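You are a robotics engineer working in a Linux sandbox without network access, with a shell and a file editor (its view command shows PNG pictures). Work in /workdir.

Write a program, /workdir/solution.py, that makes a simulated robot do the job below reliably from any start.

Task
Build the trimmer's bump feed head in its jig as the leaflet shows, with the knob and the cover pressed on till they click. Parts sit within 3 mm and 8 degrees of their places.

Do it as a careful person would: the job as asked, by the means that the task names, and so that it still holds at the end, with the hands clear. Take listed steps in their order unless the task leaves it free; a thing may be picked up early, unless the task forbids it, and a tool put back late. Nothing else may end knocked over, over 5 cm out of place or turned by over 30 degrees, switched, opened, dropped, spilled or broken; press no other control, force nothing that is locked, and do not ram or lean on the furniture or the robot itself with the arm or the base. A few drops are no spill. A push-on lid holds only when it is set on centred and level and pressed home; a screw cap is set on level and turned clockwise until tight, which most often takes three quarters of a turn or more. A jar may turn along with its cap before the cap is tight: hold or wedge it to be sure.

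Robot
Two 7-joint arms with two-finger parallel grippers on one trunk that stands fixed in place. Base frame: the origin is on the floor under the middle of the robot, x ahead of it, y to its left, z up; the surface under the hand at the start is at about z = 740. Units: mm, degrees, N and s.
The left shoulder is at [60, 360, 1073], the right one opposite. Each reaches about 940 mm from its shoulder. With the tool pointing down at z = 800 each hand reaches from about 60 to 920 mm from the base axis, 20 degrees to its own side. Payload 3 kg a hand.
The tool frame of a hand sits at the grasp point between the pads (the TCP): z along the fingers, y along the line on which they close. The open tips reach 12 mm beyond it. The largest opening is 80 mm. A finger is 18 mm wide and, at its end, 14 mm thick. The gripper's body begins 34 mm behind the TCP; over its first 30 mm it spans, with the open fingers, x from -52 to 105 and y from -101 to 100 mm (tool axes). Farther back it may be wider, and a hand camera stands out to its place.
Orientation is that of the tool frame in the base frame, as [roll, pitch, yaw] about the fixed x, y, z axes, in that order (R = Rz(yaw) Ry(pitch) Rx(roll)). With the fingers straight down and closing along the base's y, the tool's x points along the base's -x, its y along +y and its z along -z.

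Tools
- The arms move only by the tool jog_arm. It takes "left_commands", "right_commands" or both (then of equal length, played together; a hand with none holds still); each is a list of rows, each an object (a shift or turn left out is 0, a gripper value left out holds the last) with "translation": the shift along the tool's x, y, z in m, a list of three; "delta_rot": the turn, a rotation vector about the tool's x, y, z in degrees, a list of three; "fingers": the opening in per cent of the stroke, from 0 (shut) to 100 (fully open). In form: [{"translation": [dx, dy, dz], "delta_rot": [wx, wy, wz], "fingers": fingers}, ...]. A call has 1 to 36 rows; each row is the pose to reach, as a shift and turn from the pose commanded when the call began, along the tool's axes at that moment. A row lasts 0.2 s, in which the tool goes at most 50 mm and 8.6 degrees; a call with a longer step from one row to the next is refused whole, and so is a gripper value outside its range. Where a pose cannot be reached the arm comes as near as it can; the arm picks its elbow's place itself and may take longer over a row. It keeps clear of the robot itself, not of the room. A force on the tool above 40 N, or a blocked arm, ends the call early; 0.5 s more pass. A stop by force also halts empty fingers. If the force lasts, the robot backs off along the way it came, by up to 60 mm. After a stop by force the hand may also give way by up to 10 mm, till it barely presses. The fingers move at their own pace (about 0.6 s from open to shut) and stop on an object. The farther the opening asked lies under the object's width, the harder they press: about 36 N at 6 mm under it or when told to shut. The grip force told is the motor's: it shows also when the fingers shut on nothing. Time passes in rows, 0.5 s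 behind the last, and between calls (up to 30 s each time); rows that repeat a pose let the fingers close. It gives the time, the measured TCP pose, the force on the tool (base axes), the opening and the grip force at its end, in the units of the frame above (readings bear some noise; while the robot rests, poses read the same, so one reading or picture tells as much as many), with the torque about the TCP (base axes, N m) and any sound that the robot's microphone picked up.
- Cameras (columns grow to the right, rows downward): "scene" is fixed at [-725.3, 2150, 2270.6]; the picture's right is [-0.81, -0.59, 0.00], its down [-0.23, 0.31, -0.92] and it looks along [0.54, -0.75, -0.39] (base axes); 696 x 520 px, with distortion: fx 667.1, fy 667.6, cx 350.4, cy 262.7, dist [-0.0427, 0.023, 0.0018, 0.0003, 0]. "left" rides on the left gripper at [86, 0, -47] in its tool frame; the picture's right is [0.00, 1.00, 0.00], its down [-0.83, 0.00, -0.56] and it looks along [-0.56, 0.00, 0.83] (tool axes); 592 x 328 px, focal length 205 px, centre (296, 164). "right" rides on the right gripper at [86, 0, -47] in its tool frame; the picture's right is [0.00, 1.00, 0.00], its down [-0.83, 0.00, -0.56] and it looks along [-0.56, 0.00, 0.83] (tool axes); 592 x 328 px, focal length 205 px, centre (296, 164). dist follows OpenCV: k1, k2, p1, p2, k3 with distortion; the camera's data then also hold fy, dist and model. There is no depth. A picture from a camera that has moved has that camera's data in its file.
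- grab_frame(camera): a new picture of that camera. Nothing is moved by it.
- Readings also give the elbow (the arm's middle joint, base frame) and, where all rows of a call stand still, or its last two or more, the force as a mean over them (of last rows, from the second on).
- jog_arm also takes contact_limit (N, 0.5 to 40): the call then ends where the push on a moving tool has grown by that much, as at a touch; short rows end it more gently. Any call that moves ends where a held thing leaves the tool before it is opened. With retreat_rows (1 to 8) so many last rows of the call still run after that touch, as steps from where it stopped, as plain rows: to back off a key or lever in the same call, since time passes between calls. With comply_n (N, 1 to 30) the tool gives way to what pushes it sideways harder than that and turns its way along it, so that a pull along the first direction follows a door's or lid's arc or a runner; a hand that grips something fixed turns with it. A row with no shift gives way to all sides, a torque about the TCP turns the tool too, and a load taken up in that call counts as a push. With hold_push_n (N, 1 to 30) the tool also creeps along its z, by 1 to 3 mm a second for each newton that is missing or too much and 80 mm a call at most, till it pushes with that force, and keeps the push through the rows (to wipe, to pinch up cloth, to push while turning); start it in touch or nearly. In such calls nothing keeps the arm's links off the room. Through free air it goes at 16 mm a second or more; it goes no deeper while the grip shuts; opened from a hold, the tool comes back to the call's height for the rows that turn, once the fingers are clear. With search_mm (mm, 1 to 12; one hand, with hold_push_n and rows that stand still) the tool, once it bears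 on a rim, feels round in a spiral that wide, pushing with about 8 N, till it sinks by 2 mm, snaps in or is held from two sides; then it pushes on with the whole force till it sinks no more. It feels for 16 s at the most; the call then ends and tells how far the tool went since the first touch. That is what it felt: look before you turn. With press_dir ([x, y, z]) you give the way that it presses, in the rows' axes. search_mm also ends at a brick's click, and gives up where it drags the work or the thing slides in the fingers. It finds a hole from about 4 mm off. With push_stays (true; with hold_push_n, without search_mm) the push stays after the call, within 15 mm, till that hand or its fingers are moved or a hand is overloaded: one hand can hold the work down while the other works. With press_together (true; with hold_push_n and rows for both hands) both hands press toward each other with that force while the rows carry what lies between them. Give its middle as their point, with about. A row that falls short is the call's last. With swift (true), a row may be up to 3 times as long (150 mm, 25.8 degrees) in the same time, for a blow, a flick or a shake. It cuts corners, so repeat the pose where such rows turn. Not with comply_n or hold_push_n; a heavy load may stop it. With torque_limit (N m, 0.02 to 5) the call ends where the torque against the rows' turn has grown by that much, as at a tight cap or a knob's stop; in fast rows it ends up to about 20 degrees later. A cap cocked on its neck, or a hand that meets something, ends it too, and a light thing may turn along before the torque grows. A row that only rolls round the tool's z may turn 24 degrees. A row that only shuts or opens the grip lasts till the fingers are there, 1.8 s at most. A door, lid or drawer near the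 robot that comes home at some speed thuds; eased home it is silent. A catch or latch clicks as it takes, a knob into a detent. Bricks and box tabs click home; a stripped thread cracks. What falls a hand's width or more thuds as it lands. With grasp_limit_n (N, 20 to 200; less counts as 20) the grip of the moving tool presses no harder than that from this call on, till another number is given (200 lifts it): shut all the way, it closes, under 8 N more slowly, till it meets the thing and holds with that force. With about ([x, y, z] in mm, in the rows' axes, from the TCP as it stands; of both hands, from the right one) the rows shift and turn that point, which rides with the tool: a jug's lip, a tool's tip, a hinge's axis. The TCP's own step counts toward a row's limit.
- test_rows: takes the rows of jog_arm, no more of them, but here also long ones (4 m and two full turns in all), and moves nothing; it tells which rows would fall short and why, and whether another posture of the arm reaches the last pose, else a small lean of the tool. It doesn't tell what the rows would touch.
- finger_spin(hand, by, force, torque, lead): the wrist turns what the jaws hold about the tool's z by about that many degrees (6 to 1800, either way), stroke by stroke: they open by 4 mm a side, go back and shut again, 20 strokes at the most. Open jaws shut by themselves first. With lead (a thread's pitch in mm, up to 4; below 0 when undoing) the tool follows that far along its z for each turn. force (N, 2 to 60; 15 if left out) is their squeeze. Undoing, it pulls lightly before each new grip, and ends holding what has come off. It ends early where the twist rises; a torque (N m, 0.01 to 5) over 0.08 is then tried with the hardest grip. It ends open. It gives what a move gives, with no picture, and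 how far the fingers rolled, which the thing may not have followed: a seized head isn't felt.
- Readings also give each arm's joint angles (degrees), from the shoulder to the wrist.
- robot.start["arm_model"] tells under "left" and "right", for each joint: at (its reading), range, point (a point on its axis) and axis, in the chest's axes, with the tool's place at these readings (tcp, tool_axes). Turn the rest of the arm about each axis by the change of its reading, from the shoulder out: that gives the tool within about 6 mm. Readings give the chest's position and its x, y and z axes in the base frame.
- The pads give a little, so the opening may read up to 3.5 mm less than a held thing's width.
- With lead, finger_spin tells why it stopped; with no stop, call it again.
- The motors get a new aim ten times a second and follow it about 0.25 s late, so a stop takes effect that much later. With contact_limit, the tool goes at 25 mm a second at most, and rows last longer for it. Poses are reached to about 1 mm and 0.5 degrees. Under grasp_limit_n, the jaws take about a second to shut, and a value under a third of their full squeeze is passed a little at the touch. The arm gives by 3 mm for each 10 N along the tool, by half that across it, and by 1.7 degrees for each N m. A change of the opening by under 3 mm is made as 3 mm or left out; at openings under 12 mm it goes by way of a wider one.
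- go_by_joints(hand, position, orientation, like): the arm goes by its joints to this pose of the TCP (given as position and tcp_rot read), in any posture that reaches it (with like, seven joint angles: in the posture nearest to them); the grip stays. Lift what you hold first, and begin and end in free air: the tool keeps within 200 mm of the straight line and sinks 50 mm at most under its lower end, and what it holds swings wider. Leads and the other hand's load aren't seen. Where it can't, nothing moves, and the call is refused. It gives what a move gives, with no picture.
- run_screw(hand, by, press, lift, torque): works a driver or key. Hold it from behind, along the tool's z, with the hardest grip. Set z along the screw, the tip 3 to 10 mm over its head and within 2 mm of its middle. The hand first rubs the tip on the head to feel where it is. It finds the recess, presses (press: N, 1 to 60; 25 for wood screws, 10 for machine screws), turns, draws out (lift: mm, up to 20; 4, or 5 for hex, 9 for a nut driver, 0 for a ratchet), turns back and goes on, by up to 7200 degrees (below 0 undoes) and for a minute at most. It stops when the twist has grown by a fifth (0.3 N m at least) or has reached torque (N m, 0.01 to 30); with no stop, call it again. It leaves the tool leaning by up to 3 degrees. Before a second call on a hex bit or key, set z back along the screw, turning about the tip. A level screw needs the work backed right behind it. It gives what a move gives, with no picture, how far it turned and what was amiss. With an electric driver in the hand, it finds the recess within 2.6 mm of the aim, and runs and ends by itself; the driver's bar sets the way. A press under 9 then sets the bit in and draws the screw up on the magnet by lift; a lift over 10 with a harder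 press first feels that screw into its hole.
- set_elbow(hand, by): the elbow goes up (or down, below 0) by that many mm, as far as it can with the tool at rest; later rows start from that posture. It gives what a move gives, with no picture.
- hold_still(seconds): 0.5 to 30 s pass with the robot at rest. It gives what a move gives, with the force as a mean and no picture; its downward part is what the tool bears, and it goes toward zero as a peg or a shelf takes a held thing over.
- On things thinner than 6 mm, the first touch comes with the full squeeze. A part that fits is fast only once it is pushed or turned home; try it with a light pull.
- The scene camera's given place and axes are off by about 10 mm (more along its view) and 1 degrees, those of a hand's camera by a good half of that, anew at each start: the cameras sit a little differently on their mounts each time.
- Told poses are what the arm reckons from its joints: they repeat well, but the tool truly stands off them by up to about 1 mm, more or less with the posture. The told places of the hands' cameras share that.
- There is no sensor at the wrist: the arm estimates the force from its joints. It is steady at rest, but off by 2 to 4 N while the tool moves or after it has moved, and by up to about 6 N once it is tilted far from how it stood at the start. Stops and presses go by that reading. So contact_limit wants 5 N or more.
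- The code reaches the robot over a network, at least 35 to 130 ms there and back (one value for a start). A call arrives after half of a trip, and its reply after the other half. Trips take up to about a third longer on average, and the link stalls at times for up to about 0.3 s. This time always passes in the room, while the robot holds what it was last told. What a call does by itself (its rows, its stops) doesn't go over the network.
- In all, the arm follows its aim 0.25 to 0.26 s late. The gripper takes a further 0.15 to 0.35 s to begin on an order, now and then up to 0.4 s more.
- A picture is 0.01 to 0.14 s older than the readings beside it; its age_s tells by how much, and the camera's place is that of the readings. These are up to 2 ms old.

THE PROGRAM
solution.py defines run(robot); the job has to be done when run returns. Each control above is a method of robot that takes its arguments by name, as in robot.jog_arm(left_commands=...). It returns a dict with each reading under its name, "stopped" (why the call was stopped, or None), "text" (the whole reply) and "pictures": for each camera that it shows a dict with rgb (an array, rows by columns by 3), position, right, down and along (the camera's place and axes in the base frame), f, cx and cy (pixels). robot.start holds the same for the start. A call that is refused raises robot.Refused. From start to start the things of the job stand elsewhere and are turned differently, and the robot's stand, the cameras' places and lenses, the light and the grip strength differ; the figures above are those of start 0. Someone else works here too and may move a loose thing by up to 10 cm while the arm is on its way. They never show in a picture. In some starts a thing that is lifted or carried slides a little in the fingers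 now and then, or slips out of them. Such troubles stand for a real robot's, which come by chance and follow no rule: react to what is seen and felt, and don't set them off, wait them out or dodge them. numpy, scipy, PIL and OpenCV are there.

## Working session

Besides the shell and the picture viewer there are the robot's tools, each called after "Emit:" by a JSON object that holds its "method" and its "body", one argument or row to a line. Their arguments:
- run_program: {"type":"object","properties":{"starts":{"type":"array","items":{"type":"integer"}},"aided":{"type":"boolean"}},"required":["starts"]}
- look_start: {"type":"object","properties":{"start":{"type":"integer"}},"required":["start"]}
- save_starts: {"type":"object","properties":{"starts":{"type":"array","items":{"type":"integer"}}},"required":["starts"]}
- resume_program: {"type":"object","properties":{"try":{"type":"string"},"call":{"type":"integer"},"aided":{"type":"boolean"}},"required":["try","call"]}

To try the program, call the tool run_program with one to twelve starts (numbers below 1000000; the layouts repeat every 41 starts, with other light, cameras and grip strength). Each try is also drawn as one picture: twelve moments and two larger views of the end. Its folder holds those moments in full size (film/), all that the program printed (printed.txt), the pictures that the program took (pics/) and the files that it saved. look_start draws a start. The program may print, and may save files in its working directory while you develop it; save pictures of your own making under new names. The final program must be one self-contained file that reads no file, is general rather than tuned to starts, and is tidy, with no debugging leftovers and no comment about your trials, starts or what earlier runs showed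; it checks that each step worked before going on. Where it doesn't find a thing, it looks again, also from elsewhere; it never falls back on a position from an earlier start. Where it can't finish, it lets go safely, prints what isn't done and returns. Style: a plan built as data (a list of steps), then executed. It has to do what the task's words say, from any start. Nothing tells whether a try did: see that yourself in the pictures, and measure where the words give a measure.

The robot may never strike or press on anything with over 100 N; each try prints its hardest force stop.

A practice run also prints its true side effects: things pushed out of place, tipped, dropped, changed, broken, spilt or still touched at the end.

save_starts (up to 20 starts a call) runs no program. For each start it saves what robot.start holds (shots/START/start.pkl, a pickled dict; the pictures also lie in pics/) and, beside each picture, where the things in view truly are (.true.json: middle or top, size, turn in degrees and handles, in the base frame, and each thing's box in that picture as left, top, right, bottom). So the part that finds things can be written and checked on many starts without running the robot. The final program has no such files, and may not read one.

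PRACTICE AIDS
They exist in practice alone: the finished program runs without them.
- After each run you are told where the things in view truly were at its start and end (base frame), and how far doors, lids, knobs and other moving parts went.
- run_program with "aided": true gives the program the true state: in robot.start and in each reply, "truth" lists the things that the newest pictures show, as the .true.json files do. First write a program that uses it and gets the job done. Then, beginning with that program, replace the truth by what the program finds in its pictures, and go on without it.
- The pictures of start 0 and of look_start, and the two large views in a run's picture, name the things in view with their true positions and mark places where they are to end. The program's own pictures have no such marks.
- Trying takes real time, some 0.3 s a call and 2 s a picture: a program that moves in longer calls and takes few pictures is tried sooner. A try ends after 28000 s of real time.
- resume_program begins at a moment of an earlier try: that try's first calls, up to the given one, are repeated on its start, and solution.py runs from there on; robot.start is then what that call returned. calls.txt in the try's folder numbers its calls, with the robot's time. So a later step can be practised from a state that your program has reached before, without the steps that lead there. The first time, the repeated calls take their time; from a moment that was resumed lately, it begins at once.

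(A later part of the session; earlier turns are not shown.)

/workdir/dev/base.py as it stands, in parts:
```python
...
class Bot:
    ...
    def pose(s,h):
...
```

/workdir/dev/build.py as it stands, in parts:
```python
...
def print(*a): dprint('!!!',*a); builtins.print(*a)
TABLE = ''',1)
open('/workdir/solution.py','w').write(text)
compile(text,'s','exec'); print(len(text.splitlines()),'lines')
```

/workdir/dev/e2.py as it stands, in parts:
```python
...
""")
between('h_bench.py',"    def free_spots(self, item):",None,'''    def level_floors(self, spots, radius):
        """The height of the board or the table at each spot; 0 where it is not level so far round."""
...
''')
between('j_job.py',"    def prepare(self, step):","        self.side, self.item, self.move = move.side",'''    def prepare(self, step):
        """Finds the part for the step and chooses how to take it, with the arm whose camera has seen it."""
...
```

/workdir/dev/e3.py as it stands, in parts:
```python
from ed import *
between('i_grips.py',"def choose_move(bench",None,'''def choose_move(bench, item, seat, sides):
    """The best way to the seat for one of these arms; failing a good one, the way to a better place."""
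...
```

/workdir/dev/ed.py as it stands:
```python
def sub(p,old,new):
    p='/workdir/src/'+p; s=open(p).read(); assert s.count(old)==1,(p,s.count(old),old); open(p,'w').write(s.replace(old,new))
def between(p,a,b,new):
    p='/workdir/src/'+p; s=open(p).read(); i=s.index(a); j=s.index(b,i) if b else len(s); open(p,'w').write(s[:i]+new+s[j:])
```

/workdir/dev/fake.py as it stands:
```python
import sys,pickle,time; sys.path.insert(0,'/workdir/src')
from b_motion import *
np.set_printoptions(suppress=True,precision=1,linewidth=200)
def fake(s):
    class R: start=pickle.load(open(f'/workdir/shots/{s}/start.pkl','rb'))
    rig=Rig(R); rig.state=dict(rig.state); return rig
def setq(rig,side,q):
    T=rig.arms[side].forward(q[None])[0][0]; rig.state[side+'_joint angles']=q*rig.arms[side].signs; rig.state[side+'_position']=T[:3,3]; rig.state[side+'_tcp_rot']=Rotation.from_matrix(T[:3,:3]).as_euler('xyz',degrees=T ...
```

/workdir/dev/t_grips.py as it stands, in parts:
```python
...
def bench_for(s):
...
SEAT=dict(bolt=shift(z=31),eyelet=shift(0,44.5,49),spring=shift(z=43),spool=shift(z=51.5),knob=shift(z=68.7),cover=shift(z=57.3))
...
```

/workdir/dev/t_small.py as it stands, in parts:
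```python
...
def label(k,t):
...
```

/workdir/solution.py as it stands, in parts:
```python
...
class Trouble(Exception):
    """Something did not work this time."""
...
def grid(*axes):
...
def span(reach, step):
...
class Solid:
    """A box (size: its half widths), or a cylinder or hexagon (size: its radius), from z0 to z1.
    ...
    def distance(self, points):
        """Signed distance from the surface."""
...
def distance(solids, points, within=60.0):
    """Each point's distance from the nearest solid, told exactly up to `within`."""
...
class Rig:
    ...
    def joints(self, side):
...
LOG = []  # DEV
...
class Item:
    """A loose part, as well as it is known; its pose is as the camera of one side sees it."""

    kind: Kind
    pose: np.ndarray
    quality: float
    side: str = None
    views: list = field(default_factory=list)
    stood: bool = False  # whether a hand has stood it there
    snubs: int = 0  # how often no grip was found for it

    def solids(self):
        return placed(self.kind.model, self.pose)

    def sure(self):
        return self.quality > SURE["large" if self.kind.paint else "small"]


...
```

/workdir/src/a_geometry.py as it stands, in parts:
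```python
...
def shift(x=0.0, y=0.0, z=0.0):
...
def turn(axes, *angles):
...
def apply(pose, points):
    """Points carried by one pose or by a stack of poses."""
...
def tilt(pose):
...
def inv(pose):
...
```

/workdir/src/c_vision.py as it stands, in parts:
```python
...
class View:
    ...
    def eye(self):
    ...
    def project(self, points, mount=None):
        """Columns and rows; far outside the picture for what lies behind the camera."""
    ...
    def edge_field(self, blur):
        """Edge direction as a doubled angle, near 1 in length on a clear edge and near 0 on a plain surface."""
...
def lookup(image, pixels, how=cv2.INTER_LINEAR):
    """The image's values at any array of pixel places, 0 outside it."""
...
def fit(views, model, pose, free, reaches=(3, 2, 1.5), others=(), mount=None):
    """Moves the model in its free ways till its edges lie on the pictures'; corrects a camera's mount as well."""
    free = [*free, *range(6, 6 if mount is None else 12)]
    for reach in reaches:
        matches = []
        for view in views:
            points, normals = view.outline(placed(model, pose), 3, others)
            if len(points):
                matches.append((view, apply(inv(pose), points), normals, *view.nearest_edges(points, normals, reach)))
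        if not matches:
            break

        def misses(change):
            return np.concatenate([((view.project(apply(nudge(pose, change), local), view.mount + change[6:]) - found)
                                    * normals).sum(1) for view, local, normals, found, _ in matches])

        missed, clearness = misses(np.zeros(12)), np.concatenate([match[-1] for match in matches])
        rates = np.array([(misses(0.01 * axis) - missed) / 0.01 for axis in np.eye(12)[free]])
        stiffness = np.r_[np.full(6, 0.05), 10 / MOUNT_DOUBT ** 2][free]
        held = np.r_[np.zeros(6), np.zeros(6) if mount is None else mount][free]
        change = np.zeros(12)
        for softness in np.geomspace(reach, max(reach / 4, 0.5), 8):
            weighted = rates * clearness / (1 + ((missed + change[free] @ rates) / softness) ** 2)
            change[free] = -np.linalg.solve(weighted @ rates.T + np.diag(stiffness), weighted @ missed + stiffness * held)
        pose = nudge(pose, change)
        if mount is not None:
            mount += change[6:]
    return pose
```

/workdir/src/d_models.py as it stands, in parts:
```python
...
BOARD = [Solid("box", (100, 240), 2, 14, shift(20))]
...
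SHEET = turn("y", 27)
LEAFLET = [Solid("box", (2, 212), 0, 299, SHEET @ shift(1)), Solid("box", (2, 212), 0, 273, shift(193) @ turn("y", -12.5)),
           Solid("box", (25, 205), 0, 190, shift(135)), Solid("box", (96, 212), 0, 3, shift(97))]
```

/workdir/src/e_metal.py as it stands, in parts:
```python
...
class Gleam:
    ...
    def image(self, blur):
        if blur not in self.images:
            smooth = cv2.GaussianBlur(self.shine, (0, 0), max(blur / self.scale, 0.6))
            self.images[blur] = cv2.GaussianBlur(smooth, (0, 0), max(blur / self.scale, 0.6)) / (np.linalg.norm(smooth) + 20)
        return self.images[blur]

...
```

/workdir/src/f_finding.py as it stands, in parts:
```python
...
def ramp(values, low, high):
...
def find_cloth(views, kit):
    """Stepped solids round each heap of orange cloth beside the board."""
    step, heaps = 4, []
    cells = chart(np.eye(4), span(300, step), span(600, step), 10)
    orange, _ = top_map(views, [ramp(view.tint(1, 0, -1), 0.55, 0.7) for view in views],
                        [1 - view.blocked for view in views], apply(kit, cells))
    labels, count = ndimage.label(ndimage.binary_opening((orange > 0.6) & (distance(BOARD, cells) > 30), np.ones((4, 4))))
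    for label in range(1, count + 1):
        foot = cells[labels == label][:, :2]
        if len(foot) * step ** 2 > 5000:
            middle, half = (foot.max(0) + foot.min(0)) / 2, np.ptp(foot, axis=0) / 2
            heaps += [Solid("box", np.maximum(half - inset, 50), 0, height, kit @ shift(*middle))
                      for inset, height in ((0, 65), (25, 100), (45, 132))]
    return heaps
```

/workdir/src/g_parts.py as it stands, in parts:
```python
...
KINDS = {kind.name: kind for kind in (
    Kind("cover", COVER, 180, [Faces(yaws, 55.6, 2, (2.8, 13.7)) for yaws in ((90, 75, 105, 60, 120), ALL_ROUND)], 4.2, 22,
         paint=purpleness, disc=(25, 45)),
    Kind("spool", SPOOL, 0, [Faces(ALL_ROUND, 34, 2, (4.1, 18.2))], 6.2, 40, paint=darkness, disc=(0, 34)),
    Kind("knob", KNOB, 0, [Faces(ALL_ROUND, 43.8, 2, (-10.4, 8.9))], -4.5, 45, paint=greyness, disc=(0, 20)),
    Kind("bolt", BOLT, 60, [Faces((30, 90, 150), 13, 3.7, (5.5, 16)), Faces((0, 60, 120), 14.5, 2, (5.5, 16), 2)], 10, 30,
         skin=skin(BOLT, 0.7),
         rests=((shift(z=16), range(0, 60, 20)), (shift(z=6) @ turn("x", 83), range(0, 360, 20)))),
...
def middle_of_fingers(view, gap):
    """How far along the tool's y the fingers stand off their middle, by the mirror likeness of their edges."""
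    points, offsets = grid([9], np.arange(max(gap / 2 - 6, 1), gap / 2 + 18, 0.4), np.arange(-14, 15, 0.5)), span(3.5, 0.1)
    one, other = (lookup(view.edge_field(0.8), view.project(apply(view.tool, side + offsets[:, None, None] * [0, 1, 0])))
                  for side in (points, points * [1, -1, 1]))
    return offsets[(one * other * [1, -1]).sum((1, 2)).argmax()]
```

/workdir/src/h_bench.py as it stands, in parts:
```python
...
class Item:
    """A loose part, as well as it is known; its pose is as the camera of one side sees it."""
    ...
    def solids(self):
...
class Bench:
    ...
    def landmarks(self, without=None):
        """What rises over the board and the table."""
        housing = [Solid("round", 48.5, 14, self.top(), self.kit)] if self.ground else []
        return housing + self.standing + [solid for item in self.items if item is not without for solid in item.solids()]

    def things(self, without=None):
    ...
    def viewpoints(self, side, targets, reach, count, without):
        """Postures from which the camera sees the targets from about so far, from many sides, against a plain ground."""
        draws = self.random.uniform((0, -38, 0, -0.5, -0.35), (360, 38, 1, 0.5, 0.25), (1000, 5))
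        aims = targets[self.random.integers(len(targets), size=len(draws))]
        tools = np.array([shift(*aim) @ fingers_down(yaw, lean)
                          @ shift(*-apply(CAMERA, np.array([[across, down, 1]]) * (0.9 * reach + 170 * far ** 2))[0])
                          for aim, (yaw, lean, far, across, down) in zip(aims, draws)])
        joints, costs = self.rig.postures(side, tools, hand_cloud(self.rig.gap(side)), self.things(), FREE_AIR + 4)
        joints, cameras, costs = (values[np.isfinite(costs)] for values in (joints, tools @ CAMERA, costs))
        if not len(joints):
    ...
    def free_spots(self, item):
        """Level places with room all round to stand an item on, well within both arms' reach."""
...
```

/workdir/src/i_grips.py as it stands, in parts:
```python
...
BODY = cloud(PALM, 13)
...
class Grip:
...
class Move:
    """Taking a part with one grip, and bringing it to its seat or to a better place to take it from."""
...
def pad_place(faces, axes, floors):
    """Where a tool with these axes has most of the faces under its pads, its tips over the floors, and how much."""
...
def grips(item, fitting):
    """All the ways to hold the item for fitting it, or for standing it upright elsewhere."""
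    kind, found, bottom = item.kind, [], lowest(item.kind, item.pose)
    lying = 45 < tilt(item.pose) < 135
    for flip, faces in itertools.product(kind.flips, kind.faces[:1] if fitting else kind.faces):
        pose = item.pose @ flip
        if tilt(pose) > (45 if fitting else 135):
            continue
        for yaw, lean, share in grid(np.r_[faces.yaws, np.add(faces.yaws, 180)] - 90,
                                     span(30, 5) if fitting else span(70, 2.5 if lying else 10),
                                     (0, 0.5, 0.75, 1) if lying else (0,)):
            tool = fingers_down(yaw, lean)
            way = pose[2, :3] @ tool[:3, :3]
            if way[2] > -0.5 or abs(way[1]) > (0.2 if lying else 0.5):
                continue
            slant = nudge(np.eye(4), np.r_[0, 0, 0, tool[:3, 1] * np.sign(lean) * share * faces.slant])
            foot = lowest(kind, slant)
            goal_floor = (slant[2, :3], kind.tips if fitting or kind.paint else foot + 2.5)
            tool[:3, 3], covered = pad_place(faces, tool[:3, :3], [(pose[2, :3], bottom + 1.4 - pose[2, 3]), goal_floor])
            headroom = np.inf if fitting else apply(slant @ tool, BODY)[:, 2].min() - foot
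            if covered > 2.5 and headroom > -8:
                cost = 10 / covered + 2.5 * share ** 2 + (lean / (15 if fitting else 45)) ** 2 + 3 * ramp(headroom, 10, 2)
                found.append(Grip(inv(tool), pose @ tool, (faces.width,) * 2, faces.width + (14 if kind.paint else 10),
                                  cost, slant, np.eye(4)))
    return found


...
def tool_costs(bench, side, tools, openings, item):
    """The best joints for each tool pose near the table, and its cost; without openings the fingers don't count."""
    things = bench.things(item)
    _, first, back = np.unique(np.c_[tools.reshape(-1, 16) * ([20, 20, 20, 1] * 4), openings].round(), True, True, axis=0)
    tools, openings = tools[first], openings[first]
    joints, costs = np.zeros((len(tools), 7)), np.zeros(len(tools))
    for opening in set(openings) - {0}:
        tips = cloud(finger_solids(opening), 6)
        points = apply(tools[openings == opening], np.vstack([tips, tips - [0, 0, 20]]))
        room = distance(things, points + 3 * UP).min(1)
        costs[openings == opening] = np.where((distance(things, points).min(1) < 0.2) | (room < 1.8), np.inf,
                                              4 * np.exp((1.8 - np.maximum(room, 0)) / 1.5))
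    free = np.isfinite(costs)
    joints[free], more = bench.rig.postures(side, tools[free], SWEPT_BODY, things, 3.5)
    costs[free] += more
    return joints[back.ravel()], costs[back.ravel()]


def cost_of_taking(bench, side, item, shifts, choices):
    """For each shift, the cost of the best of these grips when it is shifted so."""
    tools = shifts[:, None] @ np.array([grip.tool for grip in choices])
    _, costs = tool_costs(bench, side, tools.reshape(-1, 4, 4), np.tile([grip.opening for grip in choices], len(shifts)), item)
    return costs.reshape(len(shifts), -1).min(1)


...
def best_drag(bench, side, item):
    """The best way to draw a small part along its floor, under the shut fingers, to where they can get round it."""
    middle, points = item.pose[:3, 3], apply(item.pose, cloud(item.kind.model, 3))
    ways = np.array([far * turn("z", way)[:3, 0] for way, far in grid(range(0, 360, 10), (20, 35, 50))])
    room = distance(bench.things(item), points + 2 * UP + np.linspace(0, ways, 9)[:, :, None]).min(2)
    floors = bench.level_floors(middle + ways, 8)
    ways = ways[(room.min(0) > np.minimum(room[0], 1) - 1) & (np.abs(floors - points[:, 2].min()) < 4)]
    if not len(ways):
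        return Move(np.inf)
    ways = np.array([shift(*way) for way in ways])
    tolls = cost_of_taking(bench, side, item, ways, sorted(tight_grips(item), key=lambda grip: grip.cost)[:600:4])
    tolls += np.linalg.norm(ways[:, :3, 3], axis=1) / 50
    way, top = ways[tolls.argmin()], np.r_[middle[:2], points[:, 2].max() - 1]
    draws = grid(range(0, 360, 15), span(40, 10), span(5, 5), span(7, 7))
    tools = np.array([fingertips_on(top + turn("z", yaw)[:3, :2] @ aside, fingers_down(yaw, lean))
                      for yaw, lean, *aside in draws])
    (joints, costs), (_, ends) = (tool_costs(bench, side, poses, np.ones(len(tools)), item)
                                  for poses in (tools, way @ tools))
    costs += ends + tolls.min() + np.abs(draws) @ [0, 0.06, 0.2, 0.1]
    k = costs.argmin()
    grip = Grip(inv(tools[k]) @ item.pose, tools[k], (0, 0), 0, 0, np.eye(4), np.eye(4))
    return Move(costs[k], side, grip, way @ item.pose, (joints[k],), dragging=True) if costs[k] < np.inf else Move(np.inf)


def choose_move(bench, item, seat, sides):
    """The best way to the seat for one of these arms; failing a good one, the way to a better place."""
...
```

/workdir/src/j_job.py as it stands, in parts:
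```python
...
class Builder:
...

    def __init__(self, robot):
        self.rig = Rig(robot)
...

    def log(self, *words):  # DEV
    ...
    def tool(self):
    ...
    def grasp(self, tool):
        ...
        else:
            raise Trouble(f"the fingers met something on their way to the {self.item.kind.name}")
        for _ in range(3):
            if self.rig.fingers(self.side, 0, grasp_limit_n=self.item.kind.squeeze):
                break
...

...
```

```bash
cd /workdir/dev && cat > t_34d.py <<'E'
from t_grips import *
import h_bench
n=int(sys.argv[1]); old=h_bench.peaks
h_bench.peaks=lambda c,m,l,a,k: old(c,m,l,a,n)
b=bench_for(34); b.items=[i for i in b.items if i.kind.name not in('bolt',)]
ey=[i for i in b.items if i.kind.name=='eyelet']; it=ey[0]; it.pose=shift(-4,-32)@it.pose; it.side='right'
print(np.array(b.free_spots(it))[:,:2].tolist())
for _ in range(3):
    t0=time.time(); m=choose_move(b,it,SEAT['eyelet'],['right','left']); g=m.grip
    print(m.side,m.fitting,round(m.cost,1),round(g.cost,1),Rotation.from_matrix(g.tool[:3,:3]).as_euler('xyz',degrees=True),'depth',g.hold[:3,3],'goal',m.goal[:3,3],round(tilt(m.goal)),Rotation.from_matrix((m.goal@inv(g.hold))[:3,:3]).as_euler('xyz',degrees=True),round(time.time()-t0))
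    if m.fitting: break
    it.pose=m.goal@inv(g.slant)@g.rest; it.stood=True; it.side=m.side
it=Item(KINDS['eyelet'],shift(z=744.15)@turn('x',90),1)
for g in sorted(grips(it,False),key=lambda g:g.cost)[:60:4]: print(round(g.cost,1),Rotation.from_matrix(g.tool[:3,:3]).as_euler('xyz',degrees=True),g.hold[:3,3],g.widths,round(tilt(g.slant)),round(apply(g.tool,BODY)[:,2].min()-740))
E
python3 t_34d.py 6 | head -4; python3 t_34d.py 16
```

```text
[[815.0, 49.999999999999986], [555.0, -29.99999999999999], [835.0, -10.000000000000021], [775.0, -170.00000000000003], [815.0, -110.00000000000001], [835.0, 109.99999999999997]]
right False 16.8 2.4 [180. -10. 178.] depth [ 0.2  0.1 10.8] goal [ 775.  -170.   744.1] 90 [180. -10.  -2.] 6
right False 14.8 5.5 [180.  -47.5  88. ] depth [-5.   0.  12.3] goal [ 775.  -170.   749.8] 15 [180.   27.5 -90. ] 2
right True 2.1 1.5 [180.   0. 180.] depth [ 2. -0. 12.] goal [655.  -74.5 789. ] 0 [180.   0.  -0.] 0
[[815.0, 49.999999999999986], [555.0, -29.99999999999999], [835.0, -10.000000000000021], [775.0, -170.00000000000003], [815.0, -110.00000000000001], [835.0, 109.99999999999997], [855.0, -70.00000000000003], [755.0, 69.99999999999999], [875.0, 29.99999999999997], [775.0, -230.00000000000003], [835.0, -170.00000000000003], [555.0, -89.99999999999999], [875.0, -130.00000000000003], [855.0, 169.99999999999997], [795.0, -50.000000000000014], [775.0, 9.999999999999986]]
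right False 16.4 2.4 [180. -10. 178.] depth [ 0.2  0.1 10.8] goal [ 775.  -170.   744.1] 90 [180. -10.  -2.] 7
right False 14.5 5.5 [180.  -47.5  88. ] depth [-5.   0.  12.3] goal [ 775.  -170.   749.8] 15 [180.   27.5 -90. ] 4
right True 2.1 1.5 [180.   0. 180.] depth [ 2. -0. 12.] goal [655.  -74.5 789. ] 0 [180.   0.  -0.] 0
2.7 [-180.   60.  -90.] [ 5.  -0.  13.4] (18, 18) 0 -50
3.1 [180.  55. -90.] [ 4.   0.  14.3] (18, 18) 0 -40
3.1 [180.  60.  90.] [ 6.   0.  11.7] (18, 18) 8 -50
3.2 [-180.   -57.5  -90. ] [-6.   0.  11.6] (18, 18) 8 -3
3.4 [180.   47.5  90. ] [ 3.   0.  14.5] (18, 18) 0 -27
3.4 [-180.  -55.  -90.] [-5.  -0.  12.9] (18, 18) 8 0
3.5 [180.   52.5  90. ] [ 5.   0.  12.7] (18, 18) 8 -36
3.6 [180.  50.  90.] [ 5.   0.  12.7] (18, 18) 8 -31
3.7 [-180.   60.  -90.] [ 7.  0. 10.] (18, 18) 11 -50
3.9 [180.  45. -90.] [ 4.  -0.  13.2] (18, 18) 8 -22
4.0 [-180.   -57.5  -90. ] [-6.   0.  11.6] (18, 18) 11 -3
4.0 [180.   42.5  90. ] [ 3.   0.  13.8] (18, 18) 8 -18
4.1 [-180.  -55.  -90.] [-6.   0.  11.5] (18, 18) 11 0
4.2 [-180.   -52.5  -90. ] [-6.  -0.  11.4] (18, 18) 11 3
4.2 [180.   37.5  90. ] [ 2.   0.  13.9] (18, 18) 8 -9
```

Emit:
{"method": "run_program", "body": {
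  "starts": [75,37,38,39,40,41,49,67],
  "aided": true
}}

```text
start 75: the program ran to its end; ended at 810 s after 433 calls; force stops 0; side effects: none; picture: runs/028_start75/film.png
truly, at the start (base frame, mm): arbor bolt middle [605.0, 73.0, 770.0], turned -34.0 degrees; line eyelet middle [509.0, -259.0, 744.0], turned -92.0 degrees; line eyelet middle [511.0, -231.0, 744.0], turned -171.0 degrees; bump spring middle [653.0, 104.0, 767.0], turned 54.0 degrees; wound line spool middle [600.0, -210.0, 772.0], turned 90.0 degrees; bump knob middle [545.0, 45.0, 767.0], turned -33.0 degrees; trimmer head cover middle [679.0, 194.0, 760.0], turned -159.0 degrees; bump feed head leaflet middle [400.0, -45.0, 873.0], turned 90.0 degrees; trimmer head housing middle [655.0, -30.0, 776.0], turned 90.0 degrees; trimmer head kit board middle [635.0, -30.0, 758.0], turned 90.0 degrees; orange t-shirt middle [666.0, 372.0, 777.0], its own corners (two of the hem, then the upper outer ends) [[737.0, 371.0, 741.0], [667.0, 358.0, 742.0], [614.0, 461.0, 741.0], [715.0, 297.0, 742.0]], the middle of its top edge [577.0, 383.0, 745.0], 18% lying open
truly, at the end (base frame, mm): line eyelet middle [654.0, -73.0, 789.0], turned 90.0 degrees; wound line spool middle [655.0, -29.0, 792.0], turned 90.0 degrees; bump knob middle [655.0, -29.0, 809.0], turned -73.0 degrees; trimmer head cover middle [654.0, -29.0, 799.0], turned -90.0 degrees; orange t-shirt middle [666.0, 372.0, 777.0], its own corners (two of the hem, then the upper outer ends) [[737.0, 371.0, 741.0], [667.0, 358.0, 742.0], [614.0, 461.0, 741.0], [715.0, 297.0, 742.0]], the middle of its top edge [577.0, 383.0, 745.0], 18% lying open
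To put an eyelet into the left slot, it tries again: the eyelet is not in the fingers.

start 37: the program ran to its end; ended at 529 s after 316 calls; force stops 0; side effects: none; picture: runs/028_start37/film.png
truly, at the start (base frame, mm): arbor bolt middle [683.0, 179.0, 770.0], turned -76.0 degrees; line eyelet middle [828.0, 254.0, 749.0], turned -159.0 degrees; line eyelet middle [780.0, 185.0, 763.0], turned -75.0 degrees; bump spring middle [568.0, 148.0, 753.0], turned -107.0 degrees; wound line spool middle [582.0, 258.0, 766.0], turned 73.0 degrees; bump knob middle [582.0, -36.0, 753.0], turned -117.0 degrees; trimmer head cover middle [745.0, -150.0, 769.0], turned -90.0 degrees; trimmer head housing middle [695.0, 30.0, 776.0], turned -90.0 degrees; trimmer head kit board middle [715.0, 30.0, 758.0], turned -90.0 degrees; orange t-shirt middle [684.0, -372.0, 777.0], its own corners (two of the hem, then the upper outer ends) [[613.0, -371.0, 741.0], [683.0, -358.0, 742.0], [736.0, -461.0, 741.0], [635.0, -298.0, 742.0]], the middle of its top edge [773.0, -383.0, 745.0], 18% lying open
truly, at the end (base frame, mm): line eyelet middle [695.0, 74.0, 789.0], turned 90.0 degrees; line eyelet middle [695.0, -14.0, 789.0], turned 90.0 degrees; wound line spool middle [696.0, 30.0, 792.0], turned -109.0 degrees; bump knob middle [696.0, 30.0, 809.0], turned -98.0 degrees; trimmer head cover middle [695.0, 30.0, 799.0], turned -90.0 degrees; orange t-shirt middle [684.0, -372.0, 777.0], its own corners (two of the hem, then the upper outer ends) [[613.0, -371.0, 741.0], [683.0, -358.0, 742.0], [736.0, -461.0, 741.0], [635.0, -298.0, 742.0]], the middle of its top edge [773.0, -383.0, 745.0], 18% lying open
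To put an eyelet into the left slot, it tries again: the fingers met something on their way to the eyelet.
To put an eyelet into the left slot, it tries again: the fingers met something on their way to the eyelet.

start 38: the program ran to its end; ended at 578 s after 333 calls; force stops 0; side effects: none; picture: runs/028_start38/film.png
truly, at the start (base frame, mm): arbor bolt middle [527.0, 21.0, 756.0], turned 119.0 degrees; line eyelet middle [570.0, -133.0, 763.0], turned -9.0 degrees; line eyelet middle [777.0, 136.0, 749.0], turned 151.0 degrees; bump spring middle [666.0, -168.0, 767.0], turned 91.0 degrees; wound line spool middle [575.0, 179.0, 769.0], turned 67.0 degrees; bump knob middle [604.0, -297.0, 767.0], turned 174.0 degrees; trimmer head cover middle [695.0, -250.0, 769.0], turned -90.0 degrees; orange t-shirt middle [634.0, -472.0, 777.0], its own corners (two of the hem, then the upper outer ends) [[563.0, -471.0, 741.0], [633.0, -458.0, 742.0], [686.0, -561.0, 741.0], [585.0, -397.0, 742.0]], the middle of its top edge [723.0, -483.0, 745.0], 18% lying open; trimmer head housing middle [645.0, -70.0, 776.0], turned -90.0 degrees; trimmer head kit board middle [665.0, -70.0, 758.0], turned -90.0 degrees; bump feed head leaflet middle [938.0, -58.0, 873.0], turned -93.0 degrees
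truly, at the end (base frame, mm): line eyelet middle [641.0, -27.0, 789.0], turned 90.0 degrees; line eyelet middle [641.0, -115.0, 789.0], turned -90.0 degrees; wound line spool middle [642.0, -71.0, 792.0], turned 149.0 degrees; bump knob middle [642.0, -71.0, 809.0], turned 18.0 degrees; trimmer head cover middle [641.0, -71.0, 799.0], turned 91.0 degrees; orange t-shirt middle [634.0, -472.0, 777.0], its own corners (two of the hem, then the upper outer ends) [[563.0, -471.0, 741.0], [633.0, -458.0, 742.0], [686.0, -561.0, 741.0], [585.0, -397.0, 742.0]], the middle of its top edge [723.0, -483.0, 745.0], 18% lying open; trimmer head housing middle [641.0, -71.0, 776.0], turned -90.0 degrees; trimmer head kit board middle [661.0, -71.0, 758.0], turned -90.0 degrees

start 39: the program ran to its end; ended at 520 s after 298 calls; force stops 0; side effects: none; picture: runs/028_start39/film.png
truly, at the start (base frame, mm): arbor bolt middle [770.0, 131.0, 770.0], turned 86.0 degrees; line eyelet middle [592.0, 72.0, 749.0], turned -89.0 degrees; line eyelet middle [581.0, -64.0, 749.0], turned -107.0 degrees; bump spring middle [634.0, -144.0, 767.0], turned 141.0 degrees; wound line spool middle [565.0, 152.0, 758.0], turned -90.0 degrees; bump knob middle [593.0, -7.0, 761.0], turned 26.0 degrees; trimmer head cover middle [745.0, -200.0, 769.0], turned -90.0 degrees; trimmer head housing middle [695.0, -20.0, 776.0], turned -90.0 degrees; trimmer head kit board middle [715.0, -20.0, 758.0], turned -90.0 degrees; orange t-shirt middle [684.0, -422.0, 777.0], its own corners (two of the hem, then the upper outer ends) [[612.0, -421.0, 741.0], [683.0, -408.0, 742.0], [736.0, -511.0, 741.0], [635.0, -348.0, 742.0]], the middle of its top edge [773.0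, -433.0, 745.0], 18% lying open
truly, at the end (base frame, mm): line eyelet middle [696.0, -64.0, 789.0], turned -90.0 degrees; line eyelet middle [696.0, 24.0, 789.0], turned 90.0 degrees; wound line spool middle [696.0, -19.0, 792.0], turned -9.0 degrees; bump knob middle [696.0, -19.0, 809.0], turned 125.0 degrees; trimmer head cover middle [695.0, -20.0, 799.0], turned 90.0 degrees; orange t-shirt middle [684.0, -422.0, 777.0], its own corners (two of the hem, then the upper outer ends) [[612.0, -421.0, 741.0], [683.0, -408.0, 742.0], [736.0, -511.0, 741.0], [635.0, -348.0, 742.0]], the middle of its top edge [773.0, -433.0, 745.0], 18% lying open

start 40: the program ran to its end; ended at 557 s after 323 calls; force stops 0; side effects: none; picture: runs/028_start40/film.png
truly, at the start (base frame, mm): arbor bolt middle [618.0, -50.0, 770.0], turned -29.0 degrees; line eyelet middle [599.0, 201.0, 744.0], turned -179.0 degrees; line eyelet middle [587.0, 103.0, 749.0], turned -42.0 degrees; bump spring middle [646.0, 90.0, 767.0], turned 55.0 degrees; wound line spool middle [715.0, 197.0, 772.0], turned -134.0 degrees; bump knob middle [782.0, -259.0, 767.0], turned -13.0 degrees; trimmer head cover middle [647.0, -236.0, 760.0], turned -77.0 degrees; orange t-shirt middle [684.0, -422.0, 777.0], its own corners (two of the hem, then the upper outer ends) [[612.0, -421.0, 741.0], [683.0, -408.0, 742.0], [736.0, -511.0, 741.0], [635.0, -348.0, 742.0]], the middle of its top edge [773.0, -433.0, 745.0], 18% lying open; trimmer head housing middle [695.0, -20.0, 776.0], turned -90.0 degrees; trimmer head kit board middle [715.0, -20.0, 758.0], turned -90.0 degrees; bump feed head leaflet middle [949.0, -14.0, 873.0], turned -90.0 degrees
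truly, at the end (base frame, mm): line eyelet middle [695.0, 24.0, 789.0], turned -90.0 degrees; line eyelet middle [695.0, -64.0, 789.0], turned 89.0 degrees; bump spring middle [696.0, -20.0, 783.0], turned 120.0 degrees; wound line spool middle [696.0, -20.0, 792.0], turned -115.0 degrees; bump knob middle [696.0, -20.0, 809.0], turned 127.0 degrees; trimmer head cover middle [695.0, -20.0, 799.0], turned -91.0 degrees; orange t-shirt middle [684.0, -422.0, 777.0], its own corners (two of the hem, then the upper outer ends) [[612.0, -421.0, 741.0], [683.0, -408.0, 742.0], [736.0, -511.0, 741.0], [635.0, -348.0, 742.0]], the middle of its top edge [773.0, -433.0, 745.0], 18% lying open

start 41: the program ran to its end; ended at 559 s after 337 calls; force stops 0; side effects: none; picture: runs/028_start41/film.png
truly, at the start (base frame, mm): arbor bolt middle [630.0, -133.0, 770.0], turned -96.0 degrees; line eyelet middle [747.0, -113.0, 763.0], turned 8.0 degrees; line eyelet middle [583.0, 160.0, 749.0], turned -136.0 degrees; bump spring middle [606.0, 242.0, 752.0], turned -147.0 degrees; wound line spool middle [576.0, 13.0, 758.0], turned 118.0 degrees; bump knob middle [632.0, -232.0, 767.0], turned -151.0 degrees; trimmer head cover middle [745.0, -200.0, 769.0], turned -90.0 degrees; trimmer head housing middle [695.0, -20.0, 776.0], turned -90.0 degrees; orange t-shirt middle [684.0, -422.0, 777.0], its own corners (two of the hem, then the upper outer ends) [[612.0, -421.0, 741.0], [683.0, -408.0, 742.0], [736.0, -511.0, 741.0], [635.0, -348.0, 742.0]], the middle of its top edge [773.0, -433.0, 745.0], 18% lying open; trimmer head kit board middle [715.0, -20.0, 758.0], turned -90.0 degrees
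truly, at the end (base frame, mm): line eyelet middle [695.0, 23.0, 789.0], turned 90.0 degrees; line eyelet middle [695.0, -64.0, 789.0], turned -90.0 degrees; wound line spool middle [695.0, -19.0, 792.0], turned 137.0 degrees; bump knob middle [695.0, -19.0, 809.0], turned -96.0 degrees; trimmer head cover middle [695.0, -20.0, 799.0], turned -89.0 degrees; orange t-shirt middle [684.0, -422.0, 777.0], its own corners (two of the hem, then the upper outer ends) [[612.0, -421.0, 741.0], [683.0, -408.0, 742.0], [736.0, -511.0, 741.0], [635.0, -348.0, 742.0]], the middle of its top edge [773.0, -433.0, 745.0], 18% lying open
To press the knob on, it tries again: the right arm did not get where it was sent: stopped (right hand): the held thing left the tool; the commanded pose is now the measured one.

start 49: the program ran to its end; ended at 575 s after 323 calls; force stops 0; side effects: none; picture: runs/028_start49/film.png
truly, at the start (base frame, mm): arbor bolt middle [582.0, -159.0, 760.0], turned -134.0 degrees; line eyelet middle [552.0, 30.0, 749.0], turned -88.0 degrees; line eyelet middle [571.0, -52.0, 763.0], turned -132.0 degrees; bump spring middle [512.0, 140.0, 753.0], turned -35.0 degrees; wound line spool middle [690.0, 183.0, 769.0], turned -43.0 degrees; bump knob middle [753.0, -132.0, 767.0], turned -84.0 degrees; trimmer head cover middle [573.0, -247.0, 760.0], turned 93.0 degrees; orange t-shirt middle [634.0, -472.0, 777.0], its own corners (two of the hem, then the upper outer ends) [[562.0, -471.0, 741.0], [633.0, -458.0, 742.0], [686.0, -561.0, 741.0], [585.0, -398.0, 742.0]], the middle of its top edge [723.0, -483.0, 745.0], 18% lying open; trimmer head housing middle [645.0, -70.0, 776.0], turned -90.0 degrees; trimmer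 head kit board middle [665.0, -70.0, 758.0], turned -90.0 degrees
truly, at the end (base frame, mm): line eyelet middle [645.0, -115.0, 789.0], turned 90.0 degrees; line eyelet middle [646.0, -27.0, 789.0], turned -90.0 degrees; bump spring middle [646.0, -71.0, 783.0], turned -33.0 degrees; wound line spool middle [646.0, -71.0, 792.0], turned 137.0 degrees; bump knob middle [646.0, -71.0, 809.0], turned 138.0 degrees; trimmer head cover middle [645.0, -70.0, 799.0], turned 89.0 degrees; orange t-shirt middle [634.0, -472.0, 777.0], its own corners (two of the hem, then the upper outer ends) [[562.0, -471.0, 741.0], [633.0, -458.0, 742.0], [686.0, -561.0, 741.0], [585.0, -398.0, 742.0]], the middle of its top edge [723.0, -483.0, 745.0], 18% lying open; trimmer head housing middle [645.0, -70.0, 776.0], turned -90.0 degrees; trimmer head kit board middle [665.0, -70.0, 758.0], turned -90.0 degrees

start 67: the program ran to its end; ended at 471 s after 275 calls; force stops 0; side effects: none; picture: runs/028_start67/film.png
truly, at the start (base frame, mm): arbor bolt middle [626.0, 106.0, 770.0], turned -63.0 degrees; line eyelet middle [752.0, -48.0, 763.0], turned 88.0 degrees; line eyelet middle [576.0, 113.0, 749.0], turned -146.0 degrees; bump spring middle [752.0, 162.0, 767.0], turned 101.0 degrees; wound line spool middle [568.0, 207.0, 758.0], turned 33.0 degrees; bump knob middle [573.0, -67.0, 753.0], turned 13.0 degrees; trimmer head cover middle [745.0, -150.0, 769.0], turned -90.0 degrees; orange t-shirt middle [684.0, -372.0, 777.0], its own corners (two of the hem, then the upper outer ends) [[613.0, -371.0, 741.0], [683.0, -358.0, 742.0], [736.0, -461.0, 741.0], [635.0, -298.0, 742.0]], the middle of its top edge [773.0, -383.0, 745.0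], 18% lying open; trimmer head housing middle [695.0, 30.0, 776.0], turned -90.0 degrees; trimmer head kit board middle [715.0, 30.0, 758.0], turned -90.0 degrees
truly, at the end (base frame, mm): line eyelet middle [695.0, 74.0, 789.0], turned -90.0 degrees; line eyelet middle [696.0, -14.0, 789.0], turned 90.0 degrees; bump spring middle [695.0, 31.0, 783.0], turned 121.0 degrees; wound line spool middle [695.0, 31.0, 792.0], turned 129.0 degrees; bump knob middle [695.0, 31.0, 809.0], turned 170.0 degrees; trimmer head cover middle [695.0, 30.0, 799.0], turned -90.0 degrees; orange t-shirt middle [684.0, -372.0, 777.0], its own corners (two of the hem, then the upper outer ends) [[613.0, -371.0, 741.0], [683.0, -358.0, 742.0], [736.0, -461.0, 741.0], [635.0, -298.0, 742.0]], the middle of its top edge [773.0, -383.0, 745.0], 18% lying open
```

```bash
cd /workdir && python3 dev/rep.py 028; echo; grep -B4 "met something" runs/028_start37/log.txt | cut -c1-170; echo; grep -B6 "not in the fingers" runs/028_start75/log.txt | cut -c1-170; echo; grep -B4 -A6 "felt" runs/028_start38/log.txt | cut -c1-190 | head -40
```

```text
37 (37) | bol:l . | eye:lS(10.0) <the fingers met something on their way to the eyelet.> eye:lS(9.5) <the fingers met something on their way to the eyelet.> eye:lS(10.3) eye:l 16 18 . | eye:l . | spr:l . | spo:l . | kno:r . c | cov:r 2 c [316 t529] end
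38 (38) | bol:l . | eye:r . | eye:lS(16.3) eye:l . P1.5 | spr:r . | spo:l 20 F . P1.7 | SURVEYF kno:r . c | cov:r 2 c [333 t578] end
39 (39) | bol:l . | eye:r 2 | eye:lS(11.4) eye:l 16 19 . | spr:r . | spo:l . | kno:l . c P1.6 | cov:r 2 c [298 t520] end
40 (40) | bol:r . | eye:lS(14.8) eye:lS(11.4) eye:lS(10.1) eye:l . | eye:l . | spr:l . | spo:l . | kno:r . c | cov:r 2 c [323 t557] end
41 (0) | bol:r . | eye:r . | eye:l . | spr:lS(9.9) spr:l . | spo:l . | kno:r STOP:the held thing left the tool <the right arm did not get where it was sent: stopped (right hand): the> kno:r . c | cov:r 2 c [337 t559] end
49 (8) | bol:rS(16.6) bol:rS(8.0) bol:r 3 F . | eye:r . | eye:lS(10.3) eye:l . | spr:l . | spo:l . | kno:r . c | cov:r 3 c [323 t575] end
67 (26) | bol:l . | eye:r . | eye:l 16 18 . | spr:l . | spo:l . | kno:r . c | cov:r 2 c [275 t470] end
75 (34) | bol:l 20 20 . | eye:rS(32.2) <the eyelet is not in the fingers.> eye:rD(20.6) eye:rS(16.2) eye:rS(17.1) eye:r . | eye:rS(21.3) eye:rS(19.3) eye:rS(13.7) eye:r . | spr:l 9 F . | spo:r . | kno:l . c | cov:l 2 c [433 t810] end

   move right 0 inf
   move left 4 10.0
[101 t179] prepared eyelet left stage 10.0 tool [ 180.   10. -158.] TRUE-est [-1.   1.2  0. ] yaw -159.0 tilt 0 (est yaw 111.8 tilt 0.0)
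   confirm 1.0 0.68
!!! To put an eyelet into the left slot, it tries again: the fingers met something on their way to the eyelet.
--
   move right 0 inf
   move left 4 9.5
[116 t201] prepared eyelet left stage 9.5 tool [ 180.   10. -159.] TRUE-est [-0.8  1.2  0. ] yaw -159.0 tilt 0 (est yaw 110.8 tilt 0.0)
   confirm 1.0 0.67
!!! To put an eyelet into the left slot, it tries again: the fingers met something on their way to the eyelet.

   move right 14 inf
   move left 14 inf
[105 t188] prepared eyelet right stage 32.2 tool [170.  10. -15.] TRUE-est [-0.5 -1.2 -1.1] yaw -171.0 tilt 90 (est yaw 90.0 tilt 90.0)
   confirm 0.48 0.67
[113 t225] gripped 4.9 off [ 1.2 -0.5 -5.7] TRUE-est [ 0.5 -4.2  1.9] yaw 90.0 tilt 89 (est yaw 90.0 tilt 90.0)
[114 t226] gap 0.0
!!! To put an eyelet into the left slot, it tries again: the eyelet is not in the fingers.

[224 t385] in hand [ 2.4 -1.1  6.2] [-0.  0. -0.] 0.43 TRUE-est [ 0.3 -0.9  0. ] yaw 151.0 tilt 0 (est yaw 79.8 tilt 0.1)
housing [0.1 0.7 0. ] -0.3 0.37
[224 t385]     TRUE-est [ 0.3 -0.9  0.8] yaw -90.0 tilt 0 (est yaw -0.2 tilt 0.0)
[226 t389]    sunk 20.1 off [-0.8  0.1] TRUE-est [ 0.5 -1.1  0.1] yaw 151.0 tilt 2 (est yaw 80.3 tilt 0.4)
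[227 t407]    felt None
[228 t408]    sunk 1.1 off [-0.3  0.2] TRUE-est [ 1.1 -2.1  0.1] yaw 151.0 tilt 3 (est yaw 79.5 tilt 0.2)
[233 t417] pressed 1.7 TRUE-est [-2.7 -0.9  1.2] yaw 151.0 tilt 0 (est yaw 79.8 tilt 0.0)
[234 t418] ===== press the knob on
   made out knob 0.09 [ 595.7 -291.2  767.5] 20 3
[244 t432] survey False
   peak 0.55 [ 690. -253.  774.]
```

```bash
cd /workdir/dev && sed -i 's/snubs: int = 0  # how often no grip was found for it/misses: int = 0  # how often it could not be taken/; s/snubs/misses/g' ../src/*.py && python3 - <<'E'
from ed import *
sub('j_job.py',"""        else:
            raise Trouble(f"the fingers met something on their way to the {self.item.kind.name}")
""","""        else:
            self.item.misses += 1
            self.log('short', (inv(tool) @ self.tool())[:3, 3].round(1), self.rig.state[self.side + '_force'])  # DEV
            raise Trouble(f"the fingers met something on their way to the {self.item.kind.name}")
""")
between('i_grips.py',"        costs[openings == opening] = np.where","    free = np.isfinite(costs)","""        tightness = 4 * (1 + 2 * item.misses) * np.exp((1.8 - np.maximum(room, 0)) / 1.5)
        costs[openings == opening] = np.where((distance(things, points).min(1) < 0.2) | (room < 1.8), np.inf, tightness)
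""")
E
cd .. && python3 dev/build.py && cat > dev/lint.py <<'E'
import ast,re,collections
src=open('/workdir/solution.py').read(); tree=ast.parse(src)
names=collections.Counter(re.findall(r'[A-Za-z_]\w*',re.sub(r'""".*?"""|#.*','',src,flags=0)))
for n in ast.walk(tree):
    if isinstance(n,(ast.FunctionDef,ast.ClassDef)) and names[n.name]<2 and n.name not in('run','__init__'): print('unused def',n.name)
    if isinstance(n,(ast.Import,ast.ImportFrom)):
        for a in n.names:
            if names[(a.asname or a.name).split('.')[0]]<2: print('unused import',a.name)
    if isinstance(n,ast.FunctionDef):
        st={x.id for x in ast.walk(n) if isinstance(x,ast.Name) and isinstance(x.ctx,ast.Store)}|{a.arg for a in n.args.args}
        ld={x.id for x in ast.walk(n) if isinstance(x,ast.Name) and isinstance(x.ctx,ast.Load)}
        if st-ld-{'_','self'}: print('unused local',n.name,st-ld-{'_','self'})
for n in tree.body:
    if isinstance(n,ast.Assign):
        for x in ast.walk(n.targets[0]):
            if isinstance(x,ast.Name) and names[x.id]<2: print('unused const',x.id)
import builtins
top={x.id for n in tree.body if isinstance(n,ast.Assign) for x in ast.walk(n.targets[0]) if isinstance(x,ast.Name)}|{n.name for n in tree.body if isinstance(n,(ast.FunctionDef,ast.ClassDef))}|{(a.asname or a.name) for n in tree.body if isinstance(n,(ast.Import,ast.ImportFrom)) for a in n.names}
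for n in tree.body:
    st={x.id for x in ast.walk(n) if isinstance(x,ast.Name) and isinstance(x.ctx,ast.Store)}|{x.arg for x in ast.walk(n) if isinstance(x,ast.arg)}|{x.name for x in ast.walk(n) if isinstance(x,(ast.FunctionDef,ast.ExceptHandler))}
    for x in ast.walk(n):
        if isinstance(x,ast.Name) and isinstance(x.ctx,ast.Load) and x.id not in st|top and not hasattr(builtins,x.id): print('UNDEFINED',x.id,x.lineno)
for i,l in enumerate(src.splitlines(),1):
    if len(l)>120: print('long',i,len(l),l.strip()[:60])
    if re.search(r'DEV|truth|\.log\(|LOG|open\(|\.tag',l) and 'np.log' not in l: print('LEFT',i,l)
E
python3 dev/lint.py
```

```text
1886 lines
long 612 122 change[free] = -np.linalg.solve(weighted @ rates.T + np.diag
long 651 123 LEAFLET = [Solid("box", (2, 212), 0, 299, SHEET @ shift(1)),
long 689 125 self.images[blur] = cv2.GaussianBlur(smooth, (0, 0), max(blu
long 853 122 labels, count = ndimage.label(ndimage.binary_opening((orange
long 915 123 Kind("cover", COVER, 180, [Faces(yaws, 55.6, 2, (2.8, 13.7))
long 919 122 Kind("bolt", BOLT, 60, [Faces((30, 90, 150), 13, 3.7, (5.5, 
long 1052 123 points, offsets = grid([9], np.arange(max(gap / 2 - 6, 1), g
long 1053 121 one, other = (lookup(view.edge_field(0.8), view.project(appl
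long 1113 121 return housing + self.standing + [solid for item in self.ite
long 1140 121 """Postures from which the camera sees the targets from abou
long 1417 121 tool[:3, 3], covered = pad_place(faces, tool[:3, :3], [(pose
long 1420 122 cost = 10 / covered + 2.5 * share ** 2 + (lean / (15 if fitt
long 1455 122 _, first, back = np.unique(np.c_[tools.reshape(-1, 16) * ([2
long 1473 127 _, costs = tool_costs(bench, side, tools.reshape(-1, 4, 4), 
long 1541 122 return Move(costs[k], side, grip, way @ item.pose, (joints[k
```

```bash
cd /workdir/dev && cat > e4.py <<'E'
from ed import *
sub('c_vision.py',"""            change[free] = -np.linalg.solve(weighted @ rates.T + np.diag(stiffness), weighted @ missed + stiffness * held)
""","""            pull = weighted @ missed + stiffness * held
            change[free] = -np.linalg.solve(weighted @ rates.T + np.diag(stiffness), pull)
""")
sub('d_models.py',"""SHEET @ shift(1)), Solid("box", (2, 212), 0, 273""","""SHEET @ shift(1)),
           Solid("box", (2, 212), 0, 273""")
sub('e_metal.py',"""            smooth = cv2.GaussianBlur(self.shine, (0, 0), max(blur / self.scale, 0.6))
            self.images[blur] = cv2.GaussianBlur(smooth, (0, 0), max(blur / self.scale, 0.6)) / (np.linalg.norm(smooth) + 20)
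""","""            pixels = max(blur / self.scale, 0.6)
            smooth = cv2.GaussianBlur(self.shine, (0, 0), pixels)
            self.images[blur] = cv2.GaussianBlur(smooth, (0, 0), pixels) / (np.linalg.norm(smooth) + 20)
""")
sub('f_finding.py',"""    labels, count = ndimage.label(ndimage.binary_opening((orange > 0.6) & (distance(BOARD, cells) > 30), np.ones((4, 4))))
""","""    cloth = (orange > 0.6) & (distance(BOARD, cells) > 30)
    labels, count = ndimage.label(ndimage.binary_opening(cloth, np.ones((4, 4))))
""")
sub('g_parts.py',"""ALL_ROUND)], 4.2, 22,
         paint=""","""ALL_ROUND)],
         4.2, 22, paint=""")
sub('g_parts.py',"""(5.5, 16), 2)], 10, 30,
         skin=""","""(5.5, 16), 2)],
         10, 30, skin=""")
between('g_parts.py',"    points, offsets = grid([9]","    return offsets[(one",'''    points = grid([9], np.arange(max(gap / 2 - 6, 1), gap / 2 + 18, 0.4), np.arange(-14, 15, 0.5))
    offsets, edges = span(3.5, 0.1), view.edge_field(0.8)
    one, other = (lookup(edges, view.project(apply(view.tool, side + offsets[:, None, None] * [0, 1, 0])))
                  for side in (points, points * [1, -1, 1]))
''')
sub('h_bench.py',"""        return housing + self.standing + [solid for item in self.items if item is not without for solid in item.solids()]
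""","""        loose = [solid for item in self.items if item is not without for solid in item.solids()]
        return housing + self.standing + loose
""")
sub('h_bench.py',"Postures from which the camera sees the targets from about so far, from many sides, against a plain ground.","Postures that show the targets from about so far, from many sides, against a plain ground.")
sub('i_grips.py',"""            goal_floor = (slant[2, :3], kind.tips if fitting or kind.paint else foot + 2.5)
            tool[:3, 3], covered = pad_place(faces, tool[:3, :3], [(pose[2, :3], bottom + 1.4 - pose[2, 3]), goal_floor])
""","""            floors = [(pose[2, :3], bottom + 1.4 - pose[2, 3]),
                      (slant[2, :3], kind.tips if fitting or kind.paint else foot + 2.5)]
            tool[:3, 3], covered = pad_place(faces, tool[:3, :3], floors)
""")
sub('i_grips.py',"(lean / (15 if fitting else 45)) ** 2 + 3 * ramp(headroom, 10, 2)\n","(lean / (15 if fitting else 45)) ** 2\n                cost += 3 * ramp(headroom, 10, 2)\n")
sub('i_grips.py',"""    _, first, back = np.unique(np.c_[tools.reshape(-1, 16) * ([20, 20, 20, 1] * 4), openings].round(), True, True, axis=0)
""","""    rounded = np.c_[(tools * [20, 20, 20, 1]).reshape(-1, 16), openings].round()
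    _, first, back = np.unique(rounded, return_index=True, return_inverse=True, axis=0)
""")
sub('i_grips.py',"""    tools = shifts[:, None] @ np.array([grip.tool for grip in choices])
    _, costs = tool_costs(bench, side, tools.reshape(-1, 4, 4), np.tile(""","""    tools = (shifts[:, None] @ np.array([grip.tool for grip in choices])).reshape(-1, 4, 4)
    _, costs = tool_costs(bench, side, tools, np.tile(""")
sub('i_grips.py',"""    grip = Grip(inv(tools[k]) @ item.pose, tools[k], (0, 0), 0, 0, np.eye(4), np.eye(4))
    return Move(costs[k], side, grip, way @ item.pose, (joints[k],), dragging=True) if costs[k] < np.inf else Move(np.inf)
""","""    if np.isinf(costs[k]):
        return Move(np.inf)
    grip = Grip(inv(tools[k]) @ item.pose, tools[k], (0, 0), 0, 0, np.eye(4), np.eye(4))
    return Move(costs[k], side, grip, way @ item.pose, (joints[k],), dragging=True)
""")
E
python3 e4.py && cd .. && python3 dev/build.py && python3 dev/lint.py; cp solution.py dev/clean_v1.py
```

```text
1897 lines
```

Emit:
{"method": "run_program", "body": {
  "starts": [1001]
}}

```text
start 1001: the program ran to its end; ended at 651 s after 380 calls; force stops 0; side effects: none; picture: runs/029_start1001/film.png
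truly, at the start (base frame, mm): arbor bolt middle [585.0, -183.0, 756.0], turned -90.0 degrees; line eyelet middle [601.0, -41.0, 744.0], turned -175.0 degrees; line eyelet middle [808.0, 129.0, 763.0], turned 147.0 degrees; bump spring middle [772.0, -127.0, 767.0], turned 103.0 degrees; wound line spool middle [747.0, 214.0, 772.0], turned -42.0 degrees; bump knob middle [641.0, -215.0, 767.0], turned -157.0 degrees; trimmer head cover middle [745.0, -200.0, 769.0], turned -90.0 degrees; orange t-shirt middle [684.0, -422.0, 777.0], its own corners (two of the hem, then the upper outer ends) [[612.0, -421.0, 741.0], [683.0, -408.0, 742.0], [736.0, -511.0, 741.0], [635.0, -348.0, 742.0]], the middle of its top edge [773.0, -433.0, 745.0], 18% lying open; trimmer head housing middle [695.0, -20.0, 776.0], turned -90.0 degrees; trimmer head kit board middle [715.0, -20.0, 758.0], turned -90.0 degrees
truly, at the end (base frame, mm): line eyelet middle [694.0, 23.0, 789.0], turned 91.0 degrees; line eyelet middle [695.0, -64.0, 789.0], turned 91.0 degrees; wound line spool middle [695.0, -20.0, 792.0], turned 117.0 degrees; bump knob middle [695.0, -20.0, 809.0], turned 143.0 degrees; trimmer head cover middle [695.0, -21.0, 799.0], turned -89.0 degrees; orange t-shirt middle [684.0, -422.0, 777.0], its own corners (two of the hem, then the upper outer ends) [[612.0, -421.0, 741.0], [683.0, -408.0, 742.0], [736.0, -511.0, 741.0], [635.0, -348.0, 742.0]], the middle of its top edge [773.0, -433.0, 745.0], 18% lying open
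To press the cover on, it tries again: the cover does not go in.
```

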